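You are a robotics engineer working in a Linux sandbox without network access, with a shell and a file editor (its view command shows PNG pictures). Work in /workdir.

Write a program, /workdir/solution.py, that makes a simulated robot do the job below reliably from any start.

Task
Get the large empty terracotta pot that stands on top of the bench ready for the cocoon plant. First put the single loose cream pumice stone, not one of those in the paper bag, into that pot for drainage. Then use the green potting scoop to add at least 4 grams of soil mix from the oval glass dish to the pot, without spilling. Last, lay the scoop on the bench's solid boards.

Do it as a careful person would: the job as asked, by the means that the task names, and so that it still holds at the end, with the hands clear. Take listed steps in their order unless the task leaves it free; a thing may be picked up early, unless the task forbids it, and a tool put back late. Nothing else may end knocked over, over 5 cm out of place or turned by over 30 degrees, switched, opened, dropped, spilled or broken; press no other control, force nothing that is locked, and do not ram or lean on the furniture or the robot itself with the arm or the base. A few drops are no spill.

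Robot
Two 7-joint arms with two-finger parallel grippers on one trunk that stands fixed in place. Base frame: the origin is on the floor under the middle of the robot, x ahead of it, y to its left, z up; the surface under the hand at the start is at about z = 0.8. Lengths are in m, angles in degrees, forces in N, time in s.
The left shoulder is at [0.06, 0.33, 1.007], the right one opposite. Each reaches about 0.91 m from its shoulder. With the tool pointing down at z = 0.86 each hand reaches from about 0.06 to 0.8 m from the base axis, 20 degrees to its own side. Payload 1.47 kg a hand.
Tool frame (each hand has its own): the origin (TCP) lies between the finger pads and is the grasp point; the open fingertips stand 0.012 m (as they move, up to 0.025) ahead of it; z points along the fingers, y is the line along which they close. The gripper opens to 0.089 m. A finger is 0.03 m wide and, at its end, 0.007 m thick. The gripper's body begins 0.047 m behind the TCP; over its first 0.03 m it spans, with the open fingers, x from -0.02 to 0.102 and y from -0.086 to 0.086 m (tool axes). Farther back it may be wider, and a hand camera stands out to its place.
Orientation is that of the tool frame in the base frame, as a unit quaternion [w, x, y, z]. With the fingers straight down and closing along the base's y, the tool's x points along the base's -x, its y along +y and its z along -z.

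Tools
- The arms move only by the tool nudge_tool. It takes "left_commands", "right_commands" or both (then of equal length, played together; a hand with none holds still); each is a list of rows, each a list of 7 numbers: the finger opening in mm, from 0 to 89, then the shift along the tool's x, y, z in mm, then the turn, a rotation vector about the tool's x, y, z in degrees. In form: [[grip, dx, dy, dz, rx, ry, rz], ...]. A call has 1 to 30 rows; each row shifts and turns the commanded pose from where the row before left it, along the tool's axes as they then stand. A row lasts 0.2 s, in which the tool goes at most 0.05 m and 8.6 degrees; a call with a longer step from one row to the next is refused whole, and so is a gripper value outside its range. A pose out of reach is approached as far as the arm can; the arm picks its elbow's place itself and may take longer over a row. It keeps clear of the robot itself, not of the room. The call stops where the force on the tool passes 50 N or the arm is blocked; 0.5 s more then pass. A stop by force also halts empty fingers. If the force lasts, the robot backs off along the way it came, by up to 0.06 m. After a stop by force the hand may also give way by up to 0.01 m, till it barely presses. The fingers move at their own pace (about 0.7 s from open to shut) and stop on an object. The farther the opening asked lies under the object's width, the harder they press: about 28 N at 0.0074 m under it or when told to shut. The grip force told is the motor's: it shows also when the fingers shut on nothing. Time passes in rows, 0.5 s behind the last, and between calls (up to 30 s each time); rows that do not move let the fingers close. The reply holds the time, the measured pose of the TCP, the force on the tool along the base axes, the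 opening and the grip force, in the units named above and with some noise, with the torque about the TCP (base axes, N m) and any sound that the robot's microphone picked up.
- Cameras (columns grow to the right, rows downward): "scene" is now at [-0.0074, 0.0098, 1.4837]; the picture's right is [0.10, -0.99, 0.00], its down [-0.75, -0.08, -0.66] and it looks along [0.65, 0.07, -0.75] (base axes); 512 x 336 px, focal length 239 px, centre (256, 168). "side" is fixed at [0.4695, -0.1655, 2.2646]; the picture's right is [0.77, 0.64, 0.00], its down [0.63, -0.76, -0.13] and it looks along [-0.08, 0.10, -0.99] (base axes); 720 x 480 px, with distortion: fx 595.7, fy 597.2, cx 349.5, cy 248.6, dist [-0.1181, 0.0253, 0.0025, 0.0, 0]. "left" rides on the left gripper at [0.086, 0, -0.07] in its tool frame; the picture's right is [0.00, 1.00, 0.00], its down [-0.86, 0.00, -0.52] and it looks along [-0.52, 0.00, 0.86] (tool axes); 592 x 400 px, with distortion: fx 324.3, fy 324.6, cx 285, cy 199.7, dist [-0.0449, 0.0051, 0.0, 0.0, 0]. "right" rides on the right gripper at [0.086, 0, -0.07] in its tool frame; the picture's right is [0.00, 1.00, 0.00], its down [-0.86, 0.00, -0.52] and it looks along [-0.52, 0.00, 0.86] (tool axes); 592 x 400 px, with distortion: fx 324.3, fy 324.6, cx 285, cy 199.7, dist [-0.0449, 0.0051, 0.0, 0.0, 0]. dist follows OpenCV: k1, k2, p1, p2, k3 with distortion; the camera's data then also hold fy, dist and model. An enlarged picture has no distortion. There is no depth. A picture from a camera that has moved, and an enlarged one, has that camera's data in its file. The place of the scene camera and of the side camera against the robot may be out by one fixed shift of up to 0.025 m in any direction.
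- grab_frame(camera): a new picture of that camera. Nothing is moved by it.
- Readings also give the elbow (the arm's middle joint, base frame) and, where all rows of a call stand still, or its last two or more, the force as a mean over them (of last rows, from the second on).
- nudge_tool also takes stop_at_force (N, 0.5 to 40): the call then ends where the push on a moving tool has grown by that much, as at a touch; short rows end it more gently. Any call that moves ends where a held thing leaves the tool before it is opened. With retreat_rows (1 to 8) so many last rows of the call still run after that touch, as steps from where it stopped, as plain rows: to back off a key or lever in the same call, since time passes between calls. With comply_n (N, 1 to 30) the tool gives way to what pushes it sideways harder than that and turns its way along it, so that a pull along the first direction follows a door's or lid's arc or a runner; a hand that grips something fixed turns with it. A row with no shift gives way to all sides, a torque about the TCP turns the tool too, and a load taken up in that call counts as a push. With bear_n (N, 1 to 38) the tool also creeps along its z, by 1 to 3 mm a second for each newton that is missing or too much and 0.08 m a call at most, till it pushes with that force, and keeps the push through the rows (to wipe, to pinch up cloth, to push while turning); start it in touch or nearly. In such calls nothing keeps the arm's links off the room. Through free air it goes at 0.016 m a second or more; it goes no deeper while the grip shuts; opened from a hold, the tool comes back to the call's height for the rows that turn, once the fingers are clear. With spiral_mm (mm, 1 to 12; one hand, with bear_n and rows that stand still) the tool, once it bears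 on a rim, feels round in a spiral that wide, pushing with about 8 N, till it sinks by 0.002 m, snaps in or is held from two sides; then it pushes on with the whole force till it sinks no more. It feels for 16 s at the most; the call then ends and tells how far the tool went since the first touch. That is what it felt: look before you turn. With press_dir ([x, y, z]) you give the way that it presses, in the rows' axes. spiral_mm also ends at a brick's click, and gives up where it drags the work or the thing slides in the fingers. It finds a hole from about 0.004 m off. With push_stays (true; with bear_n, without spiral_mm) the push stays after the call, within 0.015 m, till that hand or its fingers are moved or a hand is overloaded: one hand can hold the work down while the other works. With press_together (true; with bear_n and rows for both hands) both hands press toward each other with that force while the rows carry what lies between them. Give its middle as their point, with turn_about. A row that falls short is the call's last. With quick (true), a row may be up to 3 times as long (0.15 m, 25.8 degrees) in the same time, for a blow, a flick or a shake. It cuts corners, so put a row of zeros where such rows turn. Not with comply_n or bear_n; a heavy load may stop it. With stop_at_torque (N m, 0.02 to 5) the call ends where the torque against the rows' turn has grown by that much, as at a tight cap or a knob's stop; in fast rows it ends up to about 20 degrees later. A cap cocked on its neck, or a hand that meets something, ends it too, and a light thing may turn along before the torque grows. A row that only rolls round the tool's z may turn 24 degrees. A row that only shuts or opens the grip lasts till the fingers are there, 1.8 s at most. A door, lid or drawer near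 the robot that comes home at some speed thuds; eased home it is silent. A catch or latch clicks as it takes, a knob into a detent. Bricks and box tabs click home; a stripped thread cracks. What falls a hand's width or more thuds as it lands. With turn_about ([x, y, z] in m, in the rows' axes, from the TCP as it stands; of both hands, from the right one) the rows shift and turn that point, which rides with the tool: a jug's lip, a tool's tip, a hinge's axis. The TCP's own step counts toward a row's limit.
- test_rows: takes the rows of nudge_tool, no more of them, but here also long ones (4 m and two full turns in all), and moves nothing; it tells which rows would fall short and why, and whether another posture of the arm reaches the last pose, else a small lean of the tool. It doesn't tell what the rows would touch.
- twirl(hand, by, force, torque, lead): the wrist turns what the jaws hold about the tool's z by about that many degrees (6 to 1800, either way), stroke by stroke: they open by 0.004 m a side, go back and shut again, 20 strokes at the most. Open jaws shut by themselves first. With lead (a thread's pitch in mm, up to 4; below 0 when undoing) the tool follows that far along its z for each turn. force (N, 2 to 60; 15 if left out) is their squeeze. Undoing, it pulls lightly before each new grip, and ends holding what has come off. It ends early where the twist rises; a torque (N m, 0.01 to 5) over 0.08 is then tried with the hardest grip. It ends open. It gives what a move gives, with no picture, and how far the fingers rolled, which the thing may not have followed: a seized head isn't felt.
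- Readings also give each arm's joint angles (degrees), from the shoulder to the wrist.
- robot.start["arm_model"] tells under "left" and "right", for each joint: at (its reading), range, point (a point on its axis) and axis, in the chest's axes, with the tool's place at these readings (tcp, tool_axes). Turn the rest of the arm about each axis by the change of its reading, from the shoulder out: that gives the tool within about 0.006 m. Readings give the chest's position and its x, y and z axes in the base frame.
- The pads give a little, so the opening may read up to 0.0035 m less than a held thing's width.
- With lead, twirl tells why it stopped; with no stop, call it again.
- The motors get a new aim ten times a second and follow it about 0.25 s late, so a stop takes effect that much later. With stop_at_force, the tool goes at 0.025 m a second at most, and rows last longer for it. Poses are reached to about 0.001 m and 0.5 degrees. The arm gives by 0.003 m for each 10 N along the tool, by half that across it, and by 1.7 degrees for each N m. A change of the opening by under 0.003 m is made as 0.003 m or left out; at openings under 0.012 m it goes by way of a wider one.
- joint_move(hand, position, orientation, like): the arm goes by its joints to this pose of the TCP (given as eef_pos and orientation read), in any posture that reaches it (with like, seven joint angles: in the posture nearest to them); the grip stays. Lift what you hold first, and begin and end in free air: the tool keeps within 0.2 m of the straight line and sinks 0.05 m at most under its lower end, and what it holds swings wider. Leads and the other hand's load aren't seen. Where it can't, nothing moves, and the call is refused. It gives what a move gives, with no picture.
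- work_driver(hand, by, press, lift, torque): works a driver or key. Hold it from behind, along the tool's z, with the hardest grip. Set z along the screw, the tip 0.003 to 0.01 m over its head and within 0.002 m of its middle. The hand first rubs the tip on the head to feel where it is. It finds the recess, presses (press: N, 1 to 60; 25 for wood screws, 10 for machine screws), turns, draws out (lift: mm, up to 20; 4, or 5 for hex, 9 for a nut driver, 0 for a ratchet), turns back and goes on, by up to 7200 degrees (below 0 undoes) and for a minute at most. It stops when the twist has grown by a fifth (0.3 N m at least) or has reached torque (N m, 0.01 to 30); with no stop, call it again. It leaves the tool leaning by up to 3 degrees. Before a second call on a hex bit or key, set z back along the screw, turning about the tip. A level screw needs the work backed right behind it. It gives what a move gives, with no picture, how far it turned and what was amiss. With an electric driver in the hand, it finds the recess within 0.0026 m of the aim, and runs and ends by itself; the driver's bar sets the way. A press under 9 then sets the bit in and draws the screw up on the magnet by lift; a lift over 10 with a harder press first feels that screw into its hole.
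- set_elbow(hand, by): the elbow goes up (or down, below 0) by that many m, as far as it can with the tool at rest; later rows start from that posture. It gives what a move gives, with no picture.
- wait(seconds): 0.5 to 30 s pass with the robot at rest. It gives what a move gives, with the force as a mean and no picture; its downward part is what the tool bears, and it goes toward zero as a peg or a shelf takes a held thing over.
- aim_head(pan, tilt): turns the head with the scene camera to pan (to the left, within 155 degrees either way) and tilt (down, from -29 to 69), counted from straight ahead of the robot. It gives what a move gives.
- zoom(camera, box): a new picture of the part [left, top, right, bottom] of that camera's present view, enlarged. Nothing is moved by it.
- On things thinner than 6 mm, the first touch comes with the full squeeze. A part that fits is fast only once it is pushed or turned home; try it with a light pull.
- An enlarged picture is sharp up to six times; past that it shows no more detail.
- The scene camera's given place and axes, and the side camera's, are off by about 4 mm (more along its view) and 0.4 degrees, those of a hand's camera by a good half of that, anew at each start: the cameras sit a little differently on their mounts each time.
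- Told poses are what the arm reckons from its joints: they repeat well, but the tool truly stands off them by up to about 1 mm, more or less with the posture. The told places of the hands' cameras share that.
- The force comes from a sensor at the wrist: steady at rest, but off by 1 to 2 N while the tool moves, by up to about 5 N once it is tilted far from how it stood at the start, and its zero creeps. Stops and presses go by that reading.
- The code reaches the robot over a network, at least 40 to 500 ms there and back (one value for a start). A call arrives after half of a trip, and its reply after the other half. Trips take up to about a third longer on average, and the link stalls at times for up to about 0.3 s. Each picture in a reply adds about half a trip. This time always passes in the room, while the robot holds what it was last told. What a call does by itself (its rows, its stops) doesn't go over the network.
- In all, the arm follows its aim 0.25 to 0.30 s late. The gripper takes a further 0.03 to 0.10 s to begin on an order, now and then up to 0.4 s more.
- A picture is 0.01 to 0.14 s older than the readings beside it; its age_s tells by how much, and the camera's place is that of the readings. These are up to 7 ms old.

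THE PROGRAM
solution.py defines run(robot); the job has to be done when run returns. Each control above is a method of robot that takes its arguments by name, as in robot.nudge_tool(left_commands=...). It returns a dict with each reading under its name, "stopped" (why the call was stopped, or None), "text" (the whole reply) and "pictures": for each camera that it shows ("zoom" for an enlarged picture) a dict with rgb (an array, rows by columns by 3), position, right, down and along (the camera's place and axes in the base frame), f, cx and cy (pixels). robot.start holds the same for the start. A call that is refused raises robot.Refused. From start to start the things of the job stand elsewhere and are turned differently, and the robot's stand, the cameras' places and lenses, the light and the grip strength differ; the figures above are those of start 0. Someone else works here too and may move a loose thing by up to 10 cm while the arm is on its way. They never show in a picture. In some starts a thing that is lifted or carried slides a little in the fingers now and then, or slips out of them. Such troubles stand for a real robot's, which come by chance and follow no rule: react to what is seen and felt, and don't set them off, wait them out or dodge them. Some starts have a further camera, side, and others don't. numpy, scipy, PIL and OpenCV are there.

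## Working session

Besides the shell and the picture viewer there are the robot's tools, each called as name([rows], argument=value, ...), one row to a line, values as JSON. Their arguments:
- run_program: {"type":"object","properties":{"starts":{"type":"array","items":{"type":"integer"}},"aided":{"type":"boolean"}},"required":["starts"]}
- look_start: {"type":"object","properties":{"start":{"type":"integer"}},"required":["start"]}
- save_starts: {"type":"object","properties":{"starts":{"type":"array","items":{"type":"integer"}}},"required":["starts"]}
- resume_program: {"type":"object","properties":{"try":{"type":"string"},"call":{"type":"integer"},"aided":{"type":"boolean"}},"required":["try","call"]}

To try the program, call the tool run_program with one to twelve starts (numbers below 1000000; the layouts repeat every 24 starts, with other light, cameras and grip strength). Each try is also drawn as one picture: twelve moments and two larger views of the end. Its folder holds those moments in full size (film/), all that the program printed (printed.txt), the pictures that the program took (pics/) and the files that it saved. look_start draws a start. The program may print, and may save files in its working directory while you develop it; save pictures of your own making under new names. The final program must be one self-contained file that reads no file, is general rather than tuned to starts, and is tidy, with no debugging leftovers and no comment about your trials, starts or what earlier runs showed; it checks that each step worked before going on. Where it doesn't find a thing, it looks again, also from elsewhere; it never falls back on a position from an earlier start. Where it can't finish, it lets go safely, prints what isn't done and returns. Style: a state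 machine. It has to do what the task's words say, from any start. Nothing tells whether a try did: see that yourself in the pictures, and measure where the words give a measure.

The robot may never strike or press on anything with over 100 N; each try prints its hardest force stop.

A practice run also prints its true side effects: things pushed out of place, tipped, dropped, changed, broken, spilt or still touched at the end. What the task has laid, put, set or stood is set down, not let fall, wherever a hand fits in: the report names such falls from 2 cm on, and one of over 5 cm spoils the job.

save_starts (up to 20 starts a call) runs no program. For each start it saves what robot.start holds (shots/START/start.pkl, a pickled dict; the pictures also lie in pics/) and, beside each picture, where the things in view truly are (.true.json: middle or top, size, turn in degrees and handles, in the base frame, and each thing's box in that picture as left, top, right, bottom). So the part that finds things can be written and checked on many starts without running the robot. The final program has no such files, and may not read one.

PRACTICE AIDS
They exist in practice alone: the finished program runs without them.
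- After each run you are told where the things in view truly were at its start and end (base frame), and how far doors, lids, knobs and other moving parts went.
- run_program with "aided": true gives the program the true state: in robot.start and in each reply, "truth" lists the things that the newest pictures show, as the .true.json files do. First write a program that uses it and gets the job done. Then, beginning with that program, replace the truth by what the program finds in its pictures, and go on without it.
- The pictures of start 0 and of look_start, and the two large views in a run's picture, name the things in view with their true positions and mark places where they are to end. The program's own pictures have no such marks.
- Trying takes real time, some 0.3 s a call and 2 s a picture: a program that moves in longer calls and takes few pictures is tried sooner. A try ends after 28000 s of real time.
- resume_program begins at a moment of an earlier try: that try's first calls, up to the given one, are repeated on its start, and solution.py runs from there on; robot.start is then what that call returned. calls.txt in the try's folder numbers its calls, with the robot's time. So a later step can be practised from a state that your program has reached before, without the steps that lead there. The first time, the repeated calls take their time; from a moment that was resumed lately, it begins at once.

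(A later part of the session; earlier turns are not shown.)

View /workdir/runs/015_start96/film.png

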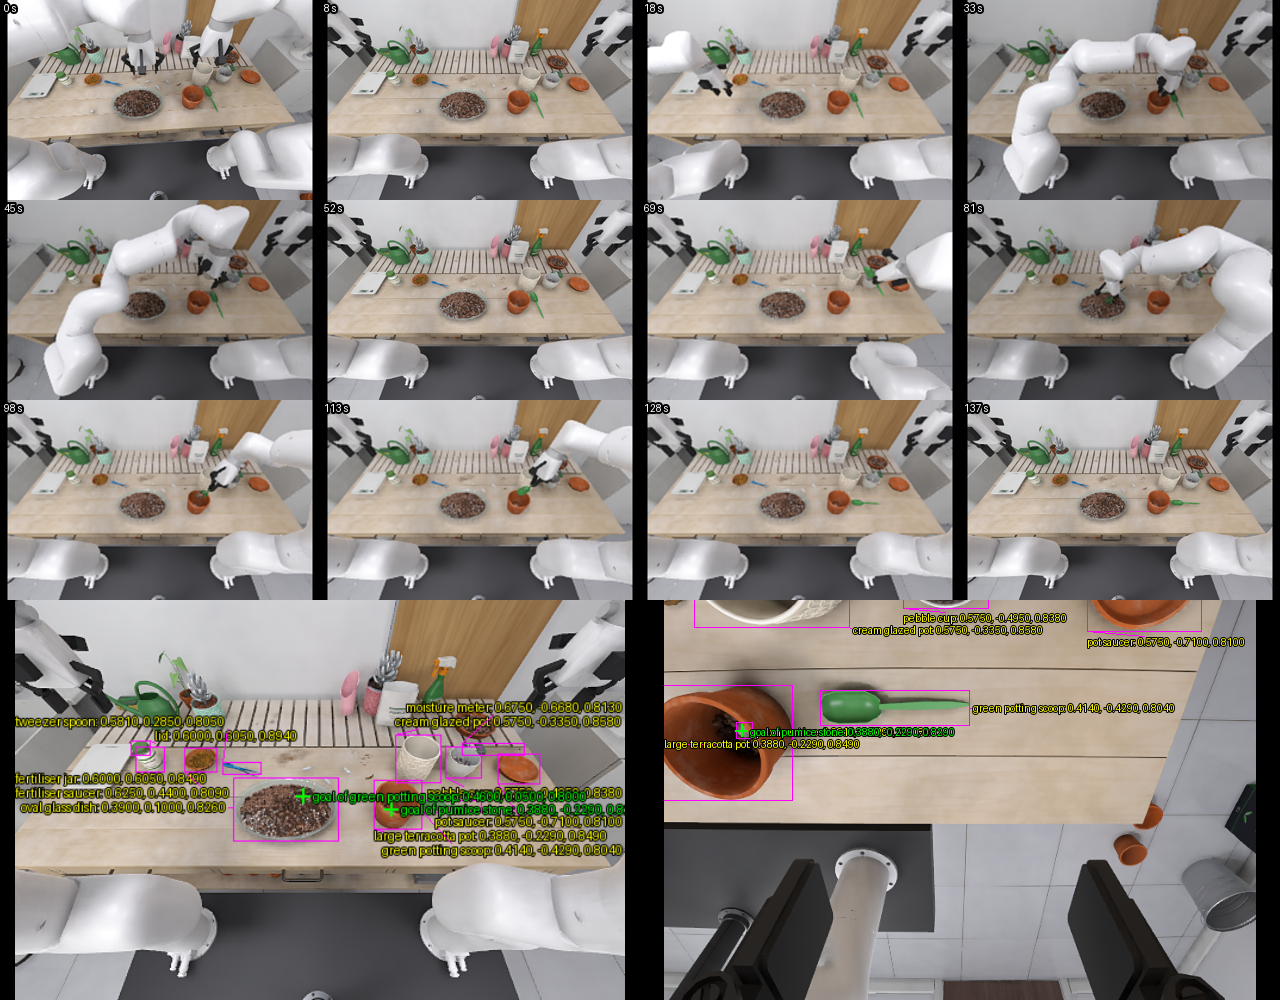

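```bash
cd /workdir/dev; wc -l p_*.py; cat p_head.py; cat p_job.py
```

```text
  182 p_arm.py
  124 p_head.py
  410 p_job.py
  320 p_vis.py
 1036 total
"""Put the pumice stone into the terracotta pot, add a scoop of soil mix, lay the scoop down.

The job is a state machine (class Job). The head camera finds things roughly; a hand camera
looks again just before each approach, and each step is checked before the next begins.
Lengths are in metres, angles in degrees, and places in the base frame.
"""
from collections import Counter, namedtuple

import cv2
import numpy as np
from scipy import ndimage
from scipy.optimize import least_squares
from scipy.spatial.transform import Rotation

BENCH_Z = 0.8
UP = np.array([0.0, 0.0, 1.0])

STONE_RADIUS = 0.0125
POT_FLOOR_Z, POT_RIM_Z = BENCH_Z + 0.004, BENCH_Z + 0.098
POT_PROFILE = np.array([(0.0, 0.044), (0.078, 0.0575), (0.08, 0.0615), (0.098, 0.063)])  # height, radius
SOIL_Z, SOIL_HALF_AXES = BENCH_Z + 0.04, np.array([0.14, 0.092, 0.0])
DISH_RIM_Z, DISH_HALF_AXES = BENCH_Z + 0.052, np.array([0.16, 0.112, 0.0])
GREEN = 0.16
WORK_MIDDLE = np.array([0.45, 0.0, BENCH_Z])
WORK_HALF = (0.32, 0.72)
TALLEST = 0.12
POT_RADIUS = 0.063
WIDE_OPEN, STONE_OPENING, SCOOP_OPENING = 0.089, 0.055, 0.034
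TRAVEL_Z, CARRY_Z = 1.05, 0.94
CAMERA, CAMERA_CORNER, KNUCKLES = np.array([(0.086, 0, -0.07), (0.102, 0, -0.047), (0, 0, -0.044)])
FINGERTIPS, STONE_GRASP, SCOOP_GRASP = 0.0245, 0.0205, -0.003
SCOOP_LEANS, SCOOP_HEADING = (26, 19, 12, 4), 120.0
EMPTY, ENOUGH, LEAST_IN_POT = 0.3e-4, 11e-4, 5e-4
Depth = namedtuple("Depth", "z aside")
DIG_DEPTHS = [Depth(0.823, 0.0), Depth(0.82, 0.025), Depth(0.82, -0.025)]
MOST_VISITS = {"survey": 14, "recover": 12}

# The scoop's frame lies at the middle of its length: x toward the bowl's tip, z out of the bowl.
HANDLE_EDGE = [(-0.095, 0.0015), (-0.085, 0.0035), (-0.07, 0.005), (-0.035, 0.0055), (0.02, 0.0038)]
BOWL_EDGE = [(0.0205, 0.006), (0.024, 0.0135), (0.04, 0.021), (0.078, 0.021), (0.09, 0.017), (0.095, 0.007)]
SCOOP_TIP = np.array([0.095, 0.0, 0.0])
SCOOP_REST_Z, SCOOP_REST_PITCH = BENCH_Z + 0.0112, 5.0


def log(*a):  # DEV
    f = lambda x: '(' + ' '.join(f(y) for y in x) + ')' if isinstance(x, (tuple, list, np.ndarray)) else '%.4g' % round(float(x), 4) if isinstance(x, (float, np.floating)) else str(x)  # DEV
    open('log.txt', 'a').write(' '.join(f(x) for x in a) + '\n')  # DEV
class Setback(Exception):
    """A step did not go as planned; the job has to look again before it goes on."""


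# ---------------------------------------------------------------- geometry

def turn(axis, degrees):
    return Rotation.from_euler(axis, degrees, degrees=True).as_matrix()


def toward(heading):
    return turn("z", heading)[:, 0]


def heading_of(vector):
    return float(np.degrees(np.arctan2(vector[1], vector[0])))


def at_height(place, z):
    return np.array([place[0], place[1], z])


def apart(a, b):
    return float(np.hypot(a[0] - b[0], a[1] - b[1]))


def grid(middle, half, step):
    """Level points, step apart, up to half (one length, or one for x and one for y) from middle."""
    xs, ys = (np.arange(-round(h / step), round(h / step) + 1) * step for h in np.broadcast_to(half, 2))
    return np.stack(np.meshgrid(xs, ys, [0.0], indexing="ij"), -1)[:, :, 0] + middle


class Pose:
    """A rigid frame: its origin p and its axes, the columns of R."""

    def __init__(self, p, R):
        self.p, self.R = np.array(p, float), np.array(R, float)

    def __matmul__(self, other):
        return Pose(self.apply(other.p), self.R @ other.R)

    def apply(self, points):
        return np.asarray(points) @ self.R.T + self.p

    def inverse(self):
        return Pose(-self.R.T @ self.p, self.R.T)

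    def raised(self, dz):
        return Pose(self.p + dz * UP, self.R)


def tool_axes(heading, lean=0.0):
    """Fingers down and the camera toward heading; lean swings the fingertips that way too."""
    return turn("z", heading + 180) @ np.diag([-1.0, 1.0, -1.0]) @ turn("y", lean)


def scoop_axes(heading, pitch, roll=0.0):
    return turn("z", heading) @ turn("y", -pitch) @ turn("x", roll)


def lying_scoop(place, heading):
    return Pose(at_height(place, SCOOP_REST_Z), scoop_axes(heading, SCOOP_REST_PITCH))


def outline(edge, spacing=0.002):
    """Evenly spaced points round a flat, symmetric shape, given one of its halves."""
    corners = np.array(edge + [(s, -w) for s, w in edge[::-1]] + edge[:1])
    along = np.r_[0, np.cumsum(np.linalg.norm(np.diff(corners, axis=0), axis=1))]
    marks = np.arange(0, along[-1], spacing)
    return np.stack([np.interp(marks, along, corners[:, 0]), np.interp(marks, along, corners[:, 1]), 0 * marks], 1)


CIRCLE = np.array([toward(a) for a in range(0, 360, 10)])
SCOOP_OUTLINE = outline(HANDLE_EDGE + BOWL_EDGE)
BOWL_OUTLINE = outline(BOWL_EDGE)


# ---------------------------------------------------------------- the job

class Job:
    """The state machine. Each state is a method that returns the next state, or None at the end."""

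    def __init__(self, robot):
        self.link = Link(robot)
        self.left, self.right = self.hands = Hand(self.link, "left"), Hand(self.link, "right")
        self.head, self.head_shift = None, np.zeros(3)
        self.bench = self.pot = self.dish = self.stone = self.scoop = None
        self.hold = self.scoop_home = self.bare_floor = None
        self.not_the_stone, self.failed_headings = [], []
        self.stone_lifted = self.stone_in_pot = self.scoop_laid = False
        self.load = self.poured = 0.0
        self.visits = Counter()

    def run(self):
        state = self.align_head
        while state:
            self.visits[state.__name__] += 1
            log('==', state.__name__, self.link.readings['time_s'])  # DEV
            try:
                if self.visits[state.__name__] > MOST_VISITS.get(state.__name__, 6):
                    state = self.give_up
                state = state()
            except Setback as setback:
                print(f"{state.__name__}: {setback}")
                log('!!', setback)  # DEV
                state = self.recover

    # ---- looking

    def head_view(self, middle=None, half=None):
        """The head camera's view, or an enlarged one of the bench round middle."""
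        if middle is None:
            view = self.head = View(self.link.call("grab_frame", camera="scene")["pictures"]["scene"])
        else:
            corners = self.head.pixels(at_height(middle, BENCH_Z) + CIRCLE * np.r_[np.broadcast_to(half, 2), 0] * 1.15)
            size = np.array(self.head.rgb.shape[1::-1])
            box = np.r_[np.clip(corners.min(0), 0, size - 40), np.clip(corners.max(0), 40, size)]
            view = View(self.link.call("zoom", camera="scene", box=box.astype(int).tolist())["pictures"]["zoom"])
        view.eye += self.head_shift
        return view

    def hand_views(self):
        """Views of the whole bench from the free hands, each with the place that it looks at."""
        for hand in self.hands:
            if not hand.holds:
                for y in (0.4, 0.1):
                    place = WORK_MIDDLE + [0.0, y * hand.outward, 0.0]
                    self.work_with(hand).travel(hand.over(place, 1.24))
                    yield hand.look(), place

    def search(self, find, name, view):
        """Find a thing in the given view, or else from elsewhere."""
        found = find(view, WORK_MIDDLE, WORK_HALF)
        if found is not None:
            return found
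        for view, place in self.hand_views():
            found = find(view, place, (0.3, 0.4))
            if found is not None:
                return found
        raise Setback(f"the {name} is not to be seen")

    def work_with(self, hand):
        (self.right if hand is self.left else self.left).park()
        return hand

    def crowding(self, pose, opening):
        """How deep the hand would reach into the things round it, summed over its outermost points."""
        points = pose.apply(hand_bulk(opening))
        heights = self.bench.height_at(points)
        heights[np.linalg.norm((points - self.pot)[:, :2], axis=1) < POT_RADIUS + 0.012] = POT_RIM_Z - BENCH_Z
        in_dish = np.linalg.norm(self.dish.inverse().apply(points)[:, :2] / (DISH_HALF_AXES[:2] + 0.012), axis=1) < 1
        heights[in_dish] = DISH_RIM_Z - BENCH_Z
        return float((np.maximum(BENCH_Z + heights + 0.006 - points[:, 2], 0) * (heights > 0)).sum())

    # ---- states: getting one's bearings

    def align_head(self):
        """The head camera's place is known only roughly: compare its view of the pot with a hand's."""
        for hand in self.hands:
            hand.park()
        self.link.call("aim_head", pan=0, tilt=55)
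        rough = find_pot(self.head_view(), WORK_MIDDLE, WORK_HALF)
        if rough is not None:
            hand = self.right if rough[1] < 0 else self.left
            hand.travel(hand.over(rough, 1.18))
            exact = find_pot(hand.look(), rough, 0.045)
            if exact is not None:
                self.head_shift += exact - rough
        log('shift', self.head_shift)  # DEV
        return self.survey

    def survey(self):
        for hand in self.hands:
            hand.park()
        view = self.head_view()
        self.pot = self.search(find_pot, "pot", view)
        self.dish = self.search(find_dish, "dish", view)
        things = [np.vstack([at_height(self.pot, BENCH_Z + z) + r * CIRCLE for z, r in POT_PROFILE]),
                  np.vstack([self.dish.apply(CIRCLE * DISH_HALF_AXES) + dz * UP for dz in (-0.03, 0.012)])]
        self.scoop = None if self.right.holds else find_scoop(view, WORK_MIDDLE, WORK_HALF)
        if self.scoop:
            things.append(self.scoop.apply(SCOOP_OUTLINE))
        self.bench = Bench(view, things)
        cv2.imwrite('bench%d.png' % self.visits['survey'], np.clip(self.bench.plan.rgb * np.where(self.bench.room > 0, 1, .6)[..., None] + self.bench.heights[..., None] * [0, 900, 0], 0, 255)[::-1, ::-1, ::-1])  # DEV
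        return self.next_step()

    def next_step(self):
        if not self.stone_in_pot:
            if self.left.holds:
                return self.place_stone
            return self.check_stone if self.stone_lifted else self.find_stone
        if not self.right.holds:
            return self.check_job if self.scoop_laid and self.poured >= ENOUGH else self.pick_scoop
        return self.dig if self.poured < ENOUGH else self.lay_scoop

    def recover(self):
        """Get the hands clear of the bench, with no soil left in a held scoop, and look afresh."""
        for hand in self.hands:
            hand.rise(0.98)
            if not hand.holds:
                hand.grip(WIDE_OPEN)
        if self.right.holds and self.load:
            self.load = 0.0
            self.right.move(self.scoop_at(self.dish.p, 0.02, CARRY_Z, 0), step=0.015)
            self.tip_out(at_height(self.dish.p, BENCH_Z + 0.1))
        self.load = 0.0
        return self.survey if self.head else self.align_head

    # ---- states: the stone

    def stone_candidates(self):
        for y in (0.42, 0.0, -0.42):
            middle = WORK_MIDDLE + [0.0, y, 0.0]
            yield from find_stones(self.head_view(middle, 0.28), middle, (0.25, 0.28), 0.33)
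        for view, place in self.hand_views():
            yield from find_stones(view, place, (0.25, 0.3), 0.25)

    def find_stone(self):
        self.left.park()
        for place in self.stone_candidates():
            if all(apart(place, other) > 0.02 for other in self.not_the_stone):
                self.stone = place
                return self.pick_stone
        self.not_the_stone.clear()
        raise Setback("the stone is not to be seen")

    def stone_grasp(self, axes):
        return Pose(self.stone - axes @ [0.0, 0.0, STONE_GRASP], axes)

    def pick_stone(self):
        hand = self.work_with(self.left)
        away = heading_of(self.stone - hand.shoulder)

        def cost(choice):
            heading, lean = choice
            tried = sum(abs((heading - other + 90) % 180 - 90) < 25 for other in self.failed_headings)
            crowding = self.crowding(self.stone_grasp(tool_axes(heading, lean)), STONE_OPENING)
            return 50 * crowding + tried + abs(heading - away + 20) / 400 + lean / 30

        choices = sorted(((away + swing, lean) for swing in range(-90, 91, 15) for lean in (0, 15)), key=cost)
        grasp = hand.reachable((self.stone_grasp(tool_axes(*choice)) for choice in choices), TRAVEL_Z - BENCH_Z)
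        hand.grip(STONE_OPENING)
        hand.travel(grasp.raised(0.16))
        for height in (0.07, 0.0):
            seen = find_stones(hand.look(), self.stone, 0.15, 0.33)
            if not seen:
                self.not_the_stone.append(self.stone)
                raise Setback("the stone is not where it seemed to be")
            moved, self.stone = apart(seen[0], self.stone), seen[0]
            if moved > 0.03:
                return self.pick_stone
            grasp = self.stone_grasp(grasp.R)
            hand.move(grasp.raised(max(height, 0.04)))
        self.failed_headings.append(heading_of(grasp.R[:, 0]))
        if hand.feel(grasp, force=5) and hand.pose.p[2] > grasp.p[2] + 0.004:
            raise Setback("the fingers met something on their way down")
        hand.grip(0.0)
        if not 0.016 < hand.width < 0.036:
            hand.grip(STONE_OPENING)
            raise Setback("the fingers did not close on the stone")
        self.stone_lifted = True
        hand.move(grasp.raised(0.02), step=0.008)
        hand.move(grasp.raised(0.13))
        return self.place_stone

    def place_stone(self):
        """Lower the stone into the pot till the hand's knuckles are just above the rim, and let go."""
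        hand = self.work_with(self.left)
        for _ in range(4):
            away = heading_of(self.pot - hand.shoulder)
            turns = (tool_axes(away, lean) for lean in (0, 10, 20, 30))
            low = hand.reachable((Pose(self.pot + 0.01 * UP - R @ KNUCKLES, R) for R in turns), 0.1)
            hand.move(low.raised(0.1))
            aimed, seen = self.pot, find_pot(hand.look(), self.pot, 0.14)
            if seen is None:
                raise Setback("the pot is not where it was")
            self.pot = seen
            if apart(aimed, seen) < 0.008:
                break
        low = Pose(low.p + self.pot - aimed, low.R)
        hand.move(low.raised(0.07))
        if hand.feel(low, force=2.5):
            if hand.pose.p[2] > low.p[2] + 0.014:
                raise Setback("the hand met the pot too early")
            hand.move(hand.pose.raised(0.003))
        hand.grip(hand.width + 0.007)
        hand.move(low.raised(0.1))
        return self.check_stone

    def look_into_pot(self):
        hand = self.work_with(self.left)
        hand.rise(0.98)
        hand.grip(WIDE_OPEN)
        hand.travel(hand.over(self.pot, 1.12))
        view = hand.look()
        seen = find_pot(view, self.pot, 0.14)
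        if seen is None:
            raise Setback("the pot is not where it was")
        self.pot = seen
        return PotFloor(view, seen)

    def check_stone(self):
        self.bare_floor = self.look_into_pot()
        log('stone area', 1e4 * self.bare_floor.stone_area())  # DEV
        self.stone_in_pot, self.stone_lifted = self.bare_floor.stone_area() > 2e-4, False
        return self.survey

    # ---- states: the scoop

    @staticmethod
    def scoop_grasp(scoop, lean):
        axes = tool_axes(heading_of(scoop.R[:, 0]), lean)
        fingertips = at_height(scoop.apply([SCOOP_GRASP, 0, 0]), BENCH_Z + 0.001 + 0.015 * np.sin(np.radians(lean)))
        return Pose(fingertips - axes @ [0.0, 0.0, FINGERTIPS], axes)

    def scoop_at(self, place, ahead, z, pitch, roll=0.0):
        """The tool's pose that has the scoop's tip at height z, so far ahead of a place."""
        axes = scoop_axes(SCOOP_HEADING, pitch, roll)
        tip = at_height(place + ahead * toward(SCOOP_HEADING), z)
        return Pose(tip - axes @ SCOOP_TIP, axes) @ self.hold.inverse()

    def check_hold(self):
        """See how the scoop sits in the fingers now. Gives the view and the area of soil in the bowl."""
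        view, tool = self.right.look(), self.right.pose
        if not self.right.holds:
            raise Setback("the scoop is not in the hand")
        scoop, share = fit_scoop([view], tool @ self.hold, np.array([0.012, 0.002, 0.004, 3, 6, 1.5]))
        h = tool.inverse() @ scoop; log('hold', share, h.p, np.degrees(np.arcsin(h.R[2, 0])), np.degrees(np.arcsin(h.R[1, 2])), 'load', 1e4 * soil_in_bowl(view, scoop))  # DEV
        if share > 0.35:
            self.hold = tool.inverse() @ scoop
        return view, soil_in_bowl(view, tool @ self.hold), share > 0.35

    def pick_scoop(self):
        hand = self.work_with(self.right)
        self.scoop = self.scoop or self.search(find_scoop, "scoop", self.head_view())
        leans = sorted(SCOOP_LEANS, key=lambda lean: self.crowding(self.scoop_grasp(self.scoop, lean), SCOOP_OPENING))
        grasp = hand.reachable((self.scoop_grasp(self.scoop, lean) for lean in leans), TRAVEL_Z - BENCH_Z - 0.03)
        lean = np.degrees(np.arccos(min(1.0, -grasp.R[2, 2])))
        log('lean', lean, [self.crowding(self.scoop_grasp(self.scoop, l), SCOOP_OPENING) for l in SCOOP_LEANS])  # DEV
        hand.grip(WIDE_OPEN)
        hand.travel(grasp.raised(0.2))
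        for height in (0.07, 0.03):
            view = hand.look()
            seen = find_scoop(view, self.scoop.p, 0.22)
            if seen is None:
                raise Setback("the scoop is not where it was")
            seen, _ = fit_scoop([view], seen, np.array([0.01, 0.01, 0.001, 1, 1, 6]))
            moved = np.linalg.norm(seen.apply(SCOOP_OUTLINE) - self.scoop.apply(SCOOP_OUTLINE), axis=1).max()
            self.scoop = seen
            if moved > 0.035:
                return self.pick_scoop
            grasp = self.scoop_grasp(seen, lean)
            hand.opening = SCOOP_OPENING
            hand.move(grasp.raised(height))
        if hand.feel(grasp.raised(-0.008), force=4) and hand.pose.p[2] > grasp.p[2] + 0.008:
            raise Setback("the fingers met something on their way down")
        hand.move(hand.pose.raised(0.002))
        hand.grip(0.0)
        self.hold = hand.pose.inverse() @ self.scoop
        if not hand.holds or hand.width > 0.014 or not self.check_hold()[2]:
            hand.grip(SCOOP_OPENING)
            raise Setback("the fingers did not close on the scoop's handle")
        self.scoop_laid, self.scoop_home = False, self.scoop.p
        hand.move(hand.pose.raised(0.02), step=0.008)
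        hand.rise()
        return self.next_step()

    def dig(self):
        """Draw the scoop through the middle of the soil, and rock off whatever sits loosely."""
        hand = self.work_with(self.right)
        hand.travel(self.scoop_at(self.dish.p, -0.06, 0.97, -20))
        for depth in DIG_DEPTHS:
            dish = find_dish(self.head_view(), self.dish.p, 0.35)
            if dish is None:
                raise Setback("the dish is not where it was")
            self.dish = dish
            self.check_hold()
            at = dish.p + (depth.aside * toward(SCOOP_HEADING + 90))
            hand.move(self.scoop_at(at, -0.06, 0.94, -30), self.scoop_at(at, -0.06, 0.885, -35))
            self.load = max(self.load, EMPTY)
            stroke = [(-0.055, depth.z + 0.022, -35), (-0.03, depth.z + 0.002, -35), (0.005, depth.z, -28)]
            hand.feel(*(self.scoop_at(at, *point) for point in stroke), force=8)
            out = [(0.015, 0.85, -20), (0.02, 0.89, -8), (0.02, 0.915, 0)]
            hand.move(*(self.scoop_at(at, *point) for point in out), step=0.006, spin=3)
            self.check_hold()  # DEV
            rocks = [(0, 22), (0, -22), (-18, 0), (0, 22), (0, -22), (0, 0)]
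            hand.move(*(self.scoop_at(at, 0.02, 0.915, *rock) for rock in rocks), spin=6)
            self.load = self.check_hold()[1]
            if self.load + self.poured >= ENOUGH:
                break
        if self.load <= EMPTY:
            raise Setback("the scoop came up empty")
        return self.pour

    def tip_out(self, mouth):
        """Tip the scoop over the middle of a vessel's mouth till its bowl is seen to be empty."""
        def pose(ahead, above, pitch, roll=0.0):
            tool = self.scoop_at(mouth, ahead, mouth[2] + above, pitch, roll)
            return tool.raised(max(0.0, mouth[2] + 0.008 - tool.apply(CAMERA_CORNER)[2]))

        way = [(0.02, 0.018, -20), (0.008, -0.005, -40), (-0.003, -0.015, -60), (-0.008, -0.015, -80)]
        self.right.move(*(pose(*point) for point in way), step=0.005, spin=3)
        for pitch in (-100, -108, -115):
            self.right.move(*(pose(-0.012, -0.012, pitch, roll) for roll in (0, 15, -15, 0)), step=0.012, spin=5)
            left = self.check_hold()[1]
            if left <= EMPTY:
                break
        self.right.move(pose(-0.005, 0.02, -80), pose(0.01, 0.045, -45), pose(0.03, 0.06, -10))
        return left

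    def pour(self):
        for _ in range(4):
            aimed = self.pot
            self.right.move(self.scoop_at(self.dish.p if _ == 0 else aimed, 0.02, CARRY_Z, 0),
                            self.scoop_at(aimed, 0.03, CARRY_Z, 0), step=0.016, spin=2)
            view, load, _ = self.check_hold()
            seen = find_pot(view, aimed, 0.14)
            if seen is None:
                seen = find_pot(self.head_view(), aimed, 0.25)
            if seen is None:
                raise Setback("the pot is not where it was")
            self.pot = seen
            if apart(aimed, seen) < 0.012:
                break
        else:
            raise Setback("the pot does not stay in its place")
        self.load = self.tip_out(self.pot)
        self.poured += max(0.0, load - self.load)
        if self.load > EMPTY:
            raise Setback("soil stays in the scoop")
        self.load = 0.0
        return self.next_step()

    def resting_places(self):
        """Poses of the scoop on bare boards, clear of everything; near where it lay, the best first."""
        places = grid(self.scoop_home, 0.3, 0.015).reshape(-1, 3)
        rated = []
        for heading in (90, 120, 60, 30):
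            points = places[:, None] + SCOOP_OUTLINE[::8] @ turn("z", heading).T
            to_pot = np.linalg.norm((points - self.pot)[..., :2], axis=-1) - POT_RADIUS
            to_dish = (np.linalg.norm(self.dish.inverse().apply(points)[..., :2] / DISH_HALF_AXES[:2], axis=-1) - 1) * 0.11
            room = np.minimum.reduce([self.bench.room_at(points), to_pot, to_dish]).min(1)
            costs = np.linalg.norm(places - self.scoop_home, axis=1) - 10 * np.minimum(room, 0.045) + abs(heading - 90) / 1000
            rated += [(costs[k], k, heading) for k in np.flatnonzero(room > 0.015)]
        return (lying_scoop(places[k], heading) for _, k, heading in sorted(rated))

    def lay_scoop(self):
        hand = self.work_with(self.right)
        tools = (rest @ self.hold.inverse() for rest in self.resting_places())
        down = hand.reachable((tool for tool in tools if not self.crowding(tool, SCOOP_OPENING)), 0.2)
        rest = down @ self.hold
        hand.rise(1.0)
        hand.move(down.raised(0.17), down.raised(0.04))
        self.check_hold()
        down = rest @ self.hold.inverse()
        hand.move(down.raised(0.02))
        if not hand.feel(down.raised(-0.015), force=2.5) or hand.pose.p[2] > down.p[2] + 0.012:
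            raise Setback("the scoop did not come to rest on the boards")
        hand.grip(SCOOP_OPENING)
        hand.move(hand.pose.raised(0.03), step=0.01)
        hand.opening = WIDE_OPEN
        hand.move(down.raised(0.18))
        self.scoop = find_scoop(hand.look(), rest.p, 0.2)
        if self.scoop is None or self.bench.room_at(self.scoop.apply(SCOOP_OUTLINE)).min() <= 0:
            raise Setback("the scoop does not lie on the bare boards")
        self.scoop_laid = True
        return self.next_step()

    # ---- states: the end

    def check_job(self):
        soil = self.look_into_pot().soil_area(self.bare_floor)
        print('soil area %.1f' % (1e4 * soil), 'poured %.1f' % (1e4 * self.poured), dict(self.visits))  # DEV
        if soil < LEAST_IN_POT:
            self.poured = 0.0
            raise Setback("there is too little soil in the pot")
        self.left.park()
        print("Done: the stone and the soil mix are in the pot, and the scoop lies on the bench.")
        return None

    def give_up(self):
        print("Not done")
        return None


def run(robot):
    Job(robot).run()
```

```bash
cd /workdir/dev; cat p_arm.py; cat build.py
```

```text
# ---------------------------------------------------------------- the robot

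class Kinematics:
    """One arm's joints, to find postures with the elbow up and every joint well inside its range."""

    def __init__(self, start, side):
        model = start["arm_model"][side]
        chest = Pose(start["chest position"], np.transpose(start["chest axes"]))
        self.home = np.radians(model["at"])
        self.low, self.high = np.radians(model["range"]).T
        self.points = chest.apply(model["point"])
        self.axes = np.array(model["axis"]) @ chest.R.T
        self.axes /= np.linalg.norm(self.axes, axis=1, keepdims=True)
        self.tool = chest @ Pose(model["tcp"], Rotation.from_matrix(np.transpose(model["tool_axes"])).as_matrix())

    def forward(self, joints):
        frame, points, axes = Pose(np.zeros(3), np.eye(3)), [], []
        turns = Rotation.from_rotvec(self.axes * (joints - self.home)[:, None]).as_matrix()
        for point, axis, R in zip(self.points, self.axes, turns):
            points.append(frame.apply(point))
            axes.append(frame.R @ axis)
            frame = frame @ Pose(point - R @ point, R)
        return frame @ self.tool, np.array(points), np.array(axes)

    def _descend(self, goal, joints, steps=70):
        for step in range(steps):
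            tool, points, axes = self.forward(joints)
            error = np.r_[goal.p - tool.p, 0.3 * Rotation.from_matrix(goal.R @ tool.R.T).as_rotvec()]
            jacobian = np.vstack([np.cross(axes, tool.p - points).T, 0.3 * axes.T])
            inverse = jacobian.T @ np.linalg.inv(jacobian @ jacobian.T + 1e-4 * np.eye(6))
            change = inverse @ error
            if step < steps - 10:
                strain = (2 * joints - self.low - self.high) / (self.high - self.low)
                wish = -2.0 * strain ** 7 - 0.05 * strain
                wish[:3] += 2.0 * np.cross(axes[:3], points[3] - points[:3])[:, 2]
                change += 0.3 * (wish - inverse @ jacobian @ wish)
            joints = np.clip(joints + change / max(1.0, 4 * np.abs(change).max()), self.low, self.high)
        return joints, np.linalg.norm(error), points[3, 2]

    def solve(self, goal, present):
        """A good posture (degrees) that reaches the goal, or None."""
        present, postures = np.radians(present), []
        for wrist in (-130, 0, 130):
            joints, error, elbow = self._descend(goal, np.radians([20, 0, 0, 90, 0, 90, wrist]))
            margin = np.minimum(joints - self.low, self.high - joints).min()
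            if error < 0.002 and margin > 0.1 and elbow > 1.04:
                cost = 3 * max(0.0, 0.5 - margin) - 3 * elbow + 0.05 * np.abs(joints - present).sum()
                postures.append((cost, np.degrees(joints).tolist()))
        return min(postures)[1] if postures else None


class Link:
    """The robot's controls, with the newest readings."""

    def __init__(self, robot):
        self.robot, self.readings = robot, dict(robot.start)

    def call(self, control, **arguments):
        try:
            reply = getattr(self.robot, control)(**arguments)
        except self.robot.Refused as refusal:
            raise Setback(f"{control} was refused: {refusal}") from refusal
        self.readings.update(reply)
        if reply.get('truth'): log('  truth', *[(t['name'][:5], t['centre'], t['yaw'], t['tilt']) for t in (reply['truth']['things'] if isinstance(reply['truth'], dict) else reply['truth']) if t['name'] in ('pumice stone', 'large terracotta pot', 'green potting scoop', 'oval glass dish')])  # DEV
        return reply


class Hand:
    def __init__(self, link, side):
        self.link, self.side = link, side
        self.kinematics = Kinematics(link.robot.start, side)
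        self.shoulder = self.kinematics.points[1]
        self.outward = 1.0 if side == "left" else -1.0
        self.opening = WIDE_OPEN

    @property
    def pose(self):
        w, x, y, z = self.link.readings[f"{self.side}_orientation"]
        return Pose(self.link.readings[f"{self.side}_eef_pos"], Rotation.from_quat([x, y, z, w]).as_matrix())

    @property
    def width(self):
        return self.link.readings[f"{self.side}_width"]

    @property
    def holds(self):
        return self.opening == 0 and self.width > 0.003

    def look(self):
        return View(self.link.call("grab_frame", camera=self.side)["pictures"][self.side])

    def posture(self, pose):
        return self.kinematics.solve(pose, self.link.readings[f"{self.side}_joint angles"])

    def reachable(self, poses, rise=0.0):
        """The first of the poses that the arm can take, also when it is raised by rise."""
        for pose in poses:
            if self.posture(pose) and (not rise or self.posture(pose.raised(rise))):
                return pose
        raise Setback(f"the place is out of the {self.side} hand's reach")

    def _rows(self, poses, step, spin):
        rows, last = [], self.pose
        for pose in poses:
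            start, way = last, last.inverse() @ pose
            twist = Rotation.from_matrix(way.R).as_rotvec(degrees=True)
            count = int(max(np.linalg.norm(way.p) / step, np.linalg.norm(twist) / spin)) + 1
            for share in np.arange(1, count + 1) / count:
                now = start @ Pose(share * way.p, Rotation.from_rotvec(share * twist, degrees=True).as_matrix())
                shift = (last.inverse() @ now).p
                rows.append([1000.0 * self.opening, *(1000 * shift).tolist(), *(twist / count).tolist()])
                last = now
        return rows

    def _play(self, rows, **options):
        held = self.holds
        for first in range(0, len(rows), 30):
            commands = {f"{self.side}_commands": rows[first:first + 30]}
            stopped = self.link.call("nudge_tool", **commands, **options)["stopped"]
            r = self.link.readings; log('  nudge t', r['time_s'], self.side, self.pose.p, 'w', self.width, 'F', r[self.side + '_force'], np.round(r[self.side + '_joint angles']), stopped)  # DEV
            if held and not self.holds:
                raise Setback(f"the {self.side} hand lost what it held")
            if stopped:
                return stopped
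        return None

    def move(self, *poses, step=0.03, spin=7.0):
        """Go through the poses along straight lines, by at most step and spin in 0.2 s."""
        stopped = self._play(self._rows(poses, step, spin))
        if stopped or np.linalg.norm(self.pose.p - poses[-1].p) > 0.012:
            raise Setback(f"the {self.side} hand fell short: {stopped or 'out of reach'}")

    def feel(self, *poses, force):
        """Go slowly through the poses till the hand meets something; tells whether it did."""
        return bool(self._play(self._rows(poses, 0.004, 3.0), stop_at_force=force))

    def grip(self, opening):
        self.opening = opening
        self._play([[1000.0 * opening] + [0.0] * 6])

    def rise(self, z=TRAVEL_Z):
        """Go straight up to z, as far as the arm allows."""
        if self.pose.p[2] < z - 0.01:
            self._play(self._rows([self.pose.raised(z - self.pose.p[2])], 0.03, 7.0))

    def travel(self, pose):
        """Go by the joints, well above the bench, into a good posture; then down to the pose."""
        self.rise()
        above, held = pose.raised(max(0.0, TRAVEL_Z - pose.p[2])), self.holds
        joints = self.posture(above)
        if joints is None:
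            raise Setback(f"the place is out of the {self.side} hand's reach")
        x, y, z, w = Rotation.from_matrix(above.R).as_quat().tolist()
        stopped = self.link.call("joint_move", hand=self.side, position=above.p.tolist(),
                                 orientation=[w, x, y, z], like=joints)["stopped"]
        r = self.link.readings; log('  joint t', r['time_s'], self.side, self.pose.p, 'w', self.width, np.round(r[self.side + '_joint angles']), stopped)  # DEV
        if stopped or held and not self.holds:
            raise Setback(f"the {self.side} hand's move was cut short: {stopped or 'it lost what it held'}")
        if above.p[2] > pose.p[2]:
            self.move(pose)

    def park(self):
        aside = Pose([0.44, 0.5 * self.outward, 1.16], tool_axes(0.0))
        if np.linalg.norm(self.pose.p - aside.p) > 0.02:
            self.travel(aside)

    def over(self, place, z):
        """A pose that has the camera right above a place, at height z, looking down at it."""
        away = heading_of(place - self.shoulder)
        turns = (tool_axes(away + swing, lean) for lean in (24, 12) for swing in (0, 40, -40, 80, -80))
        return self.reachable(Pose(at_height(place, z) - R @ CAMERA, R) for R in turns)


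def hand_bulk(opening):
    """Outermost points of a hand, in its tool's frame."""
    finger, knuckle = opening / 2 + 0.007, 0.053 + 0.37 * opening
    half = [(0.015, finger, 0.02), (-0.015, finger, 0.02), (0.015, finger + 0.02, -0.01),
            (-0.015, finger + 0.02, -0.01), (0.02, knuckle, -0.047), (-0.02, knuckle, -0.047),
            (0.06, 0.03, -0.047), (0.102, 0.03, -0.047), (-0.067, 0.02, -0.075), (-0.12, 0.04, -0.2)]
    return np.array(half + [(x, -y, z) for x, y, z in half])


import sys,re
s=''.join(open('/workdir/dev/'+f).read() for f in ('p_head.py','p_vis.py','p_arm.py','p_job.py'))
if 'final' in sys.argv: s=''.join(l for l in s.splitlines(True) if not l.rstrip().endswith('# DEV'))
compile(s,'solution.py','exec'); open('/workdir/solution.py','w').write(s); print(s.count('\n'),'lines')
```

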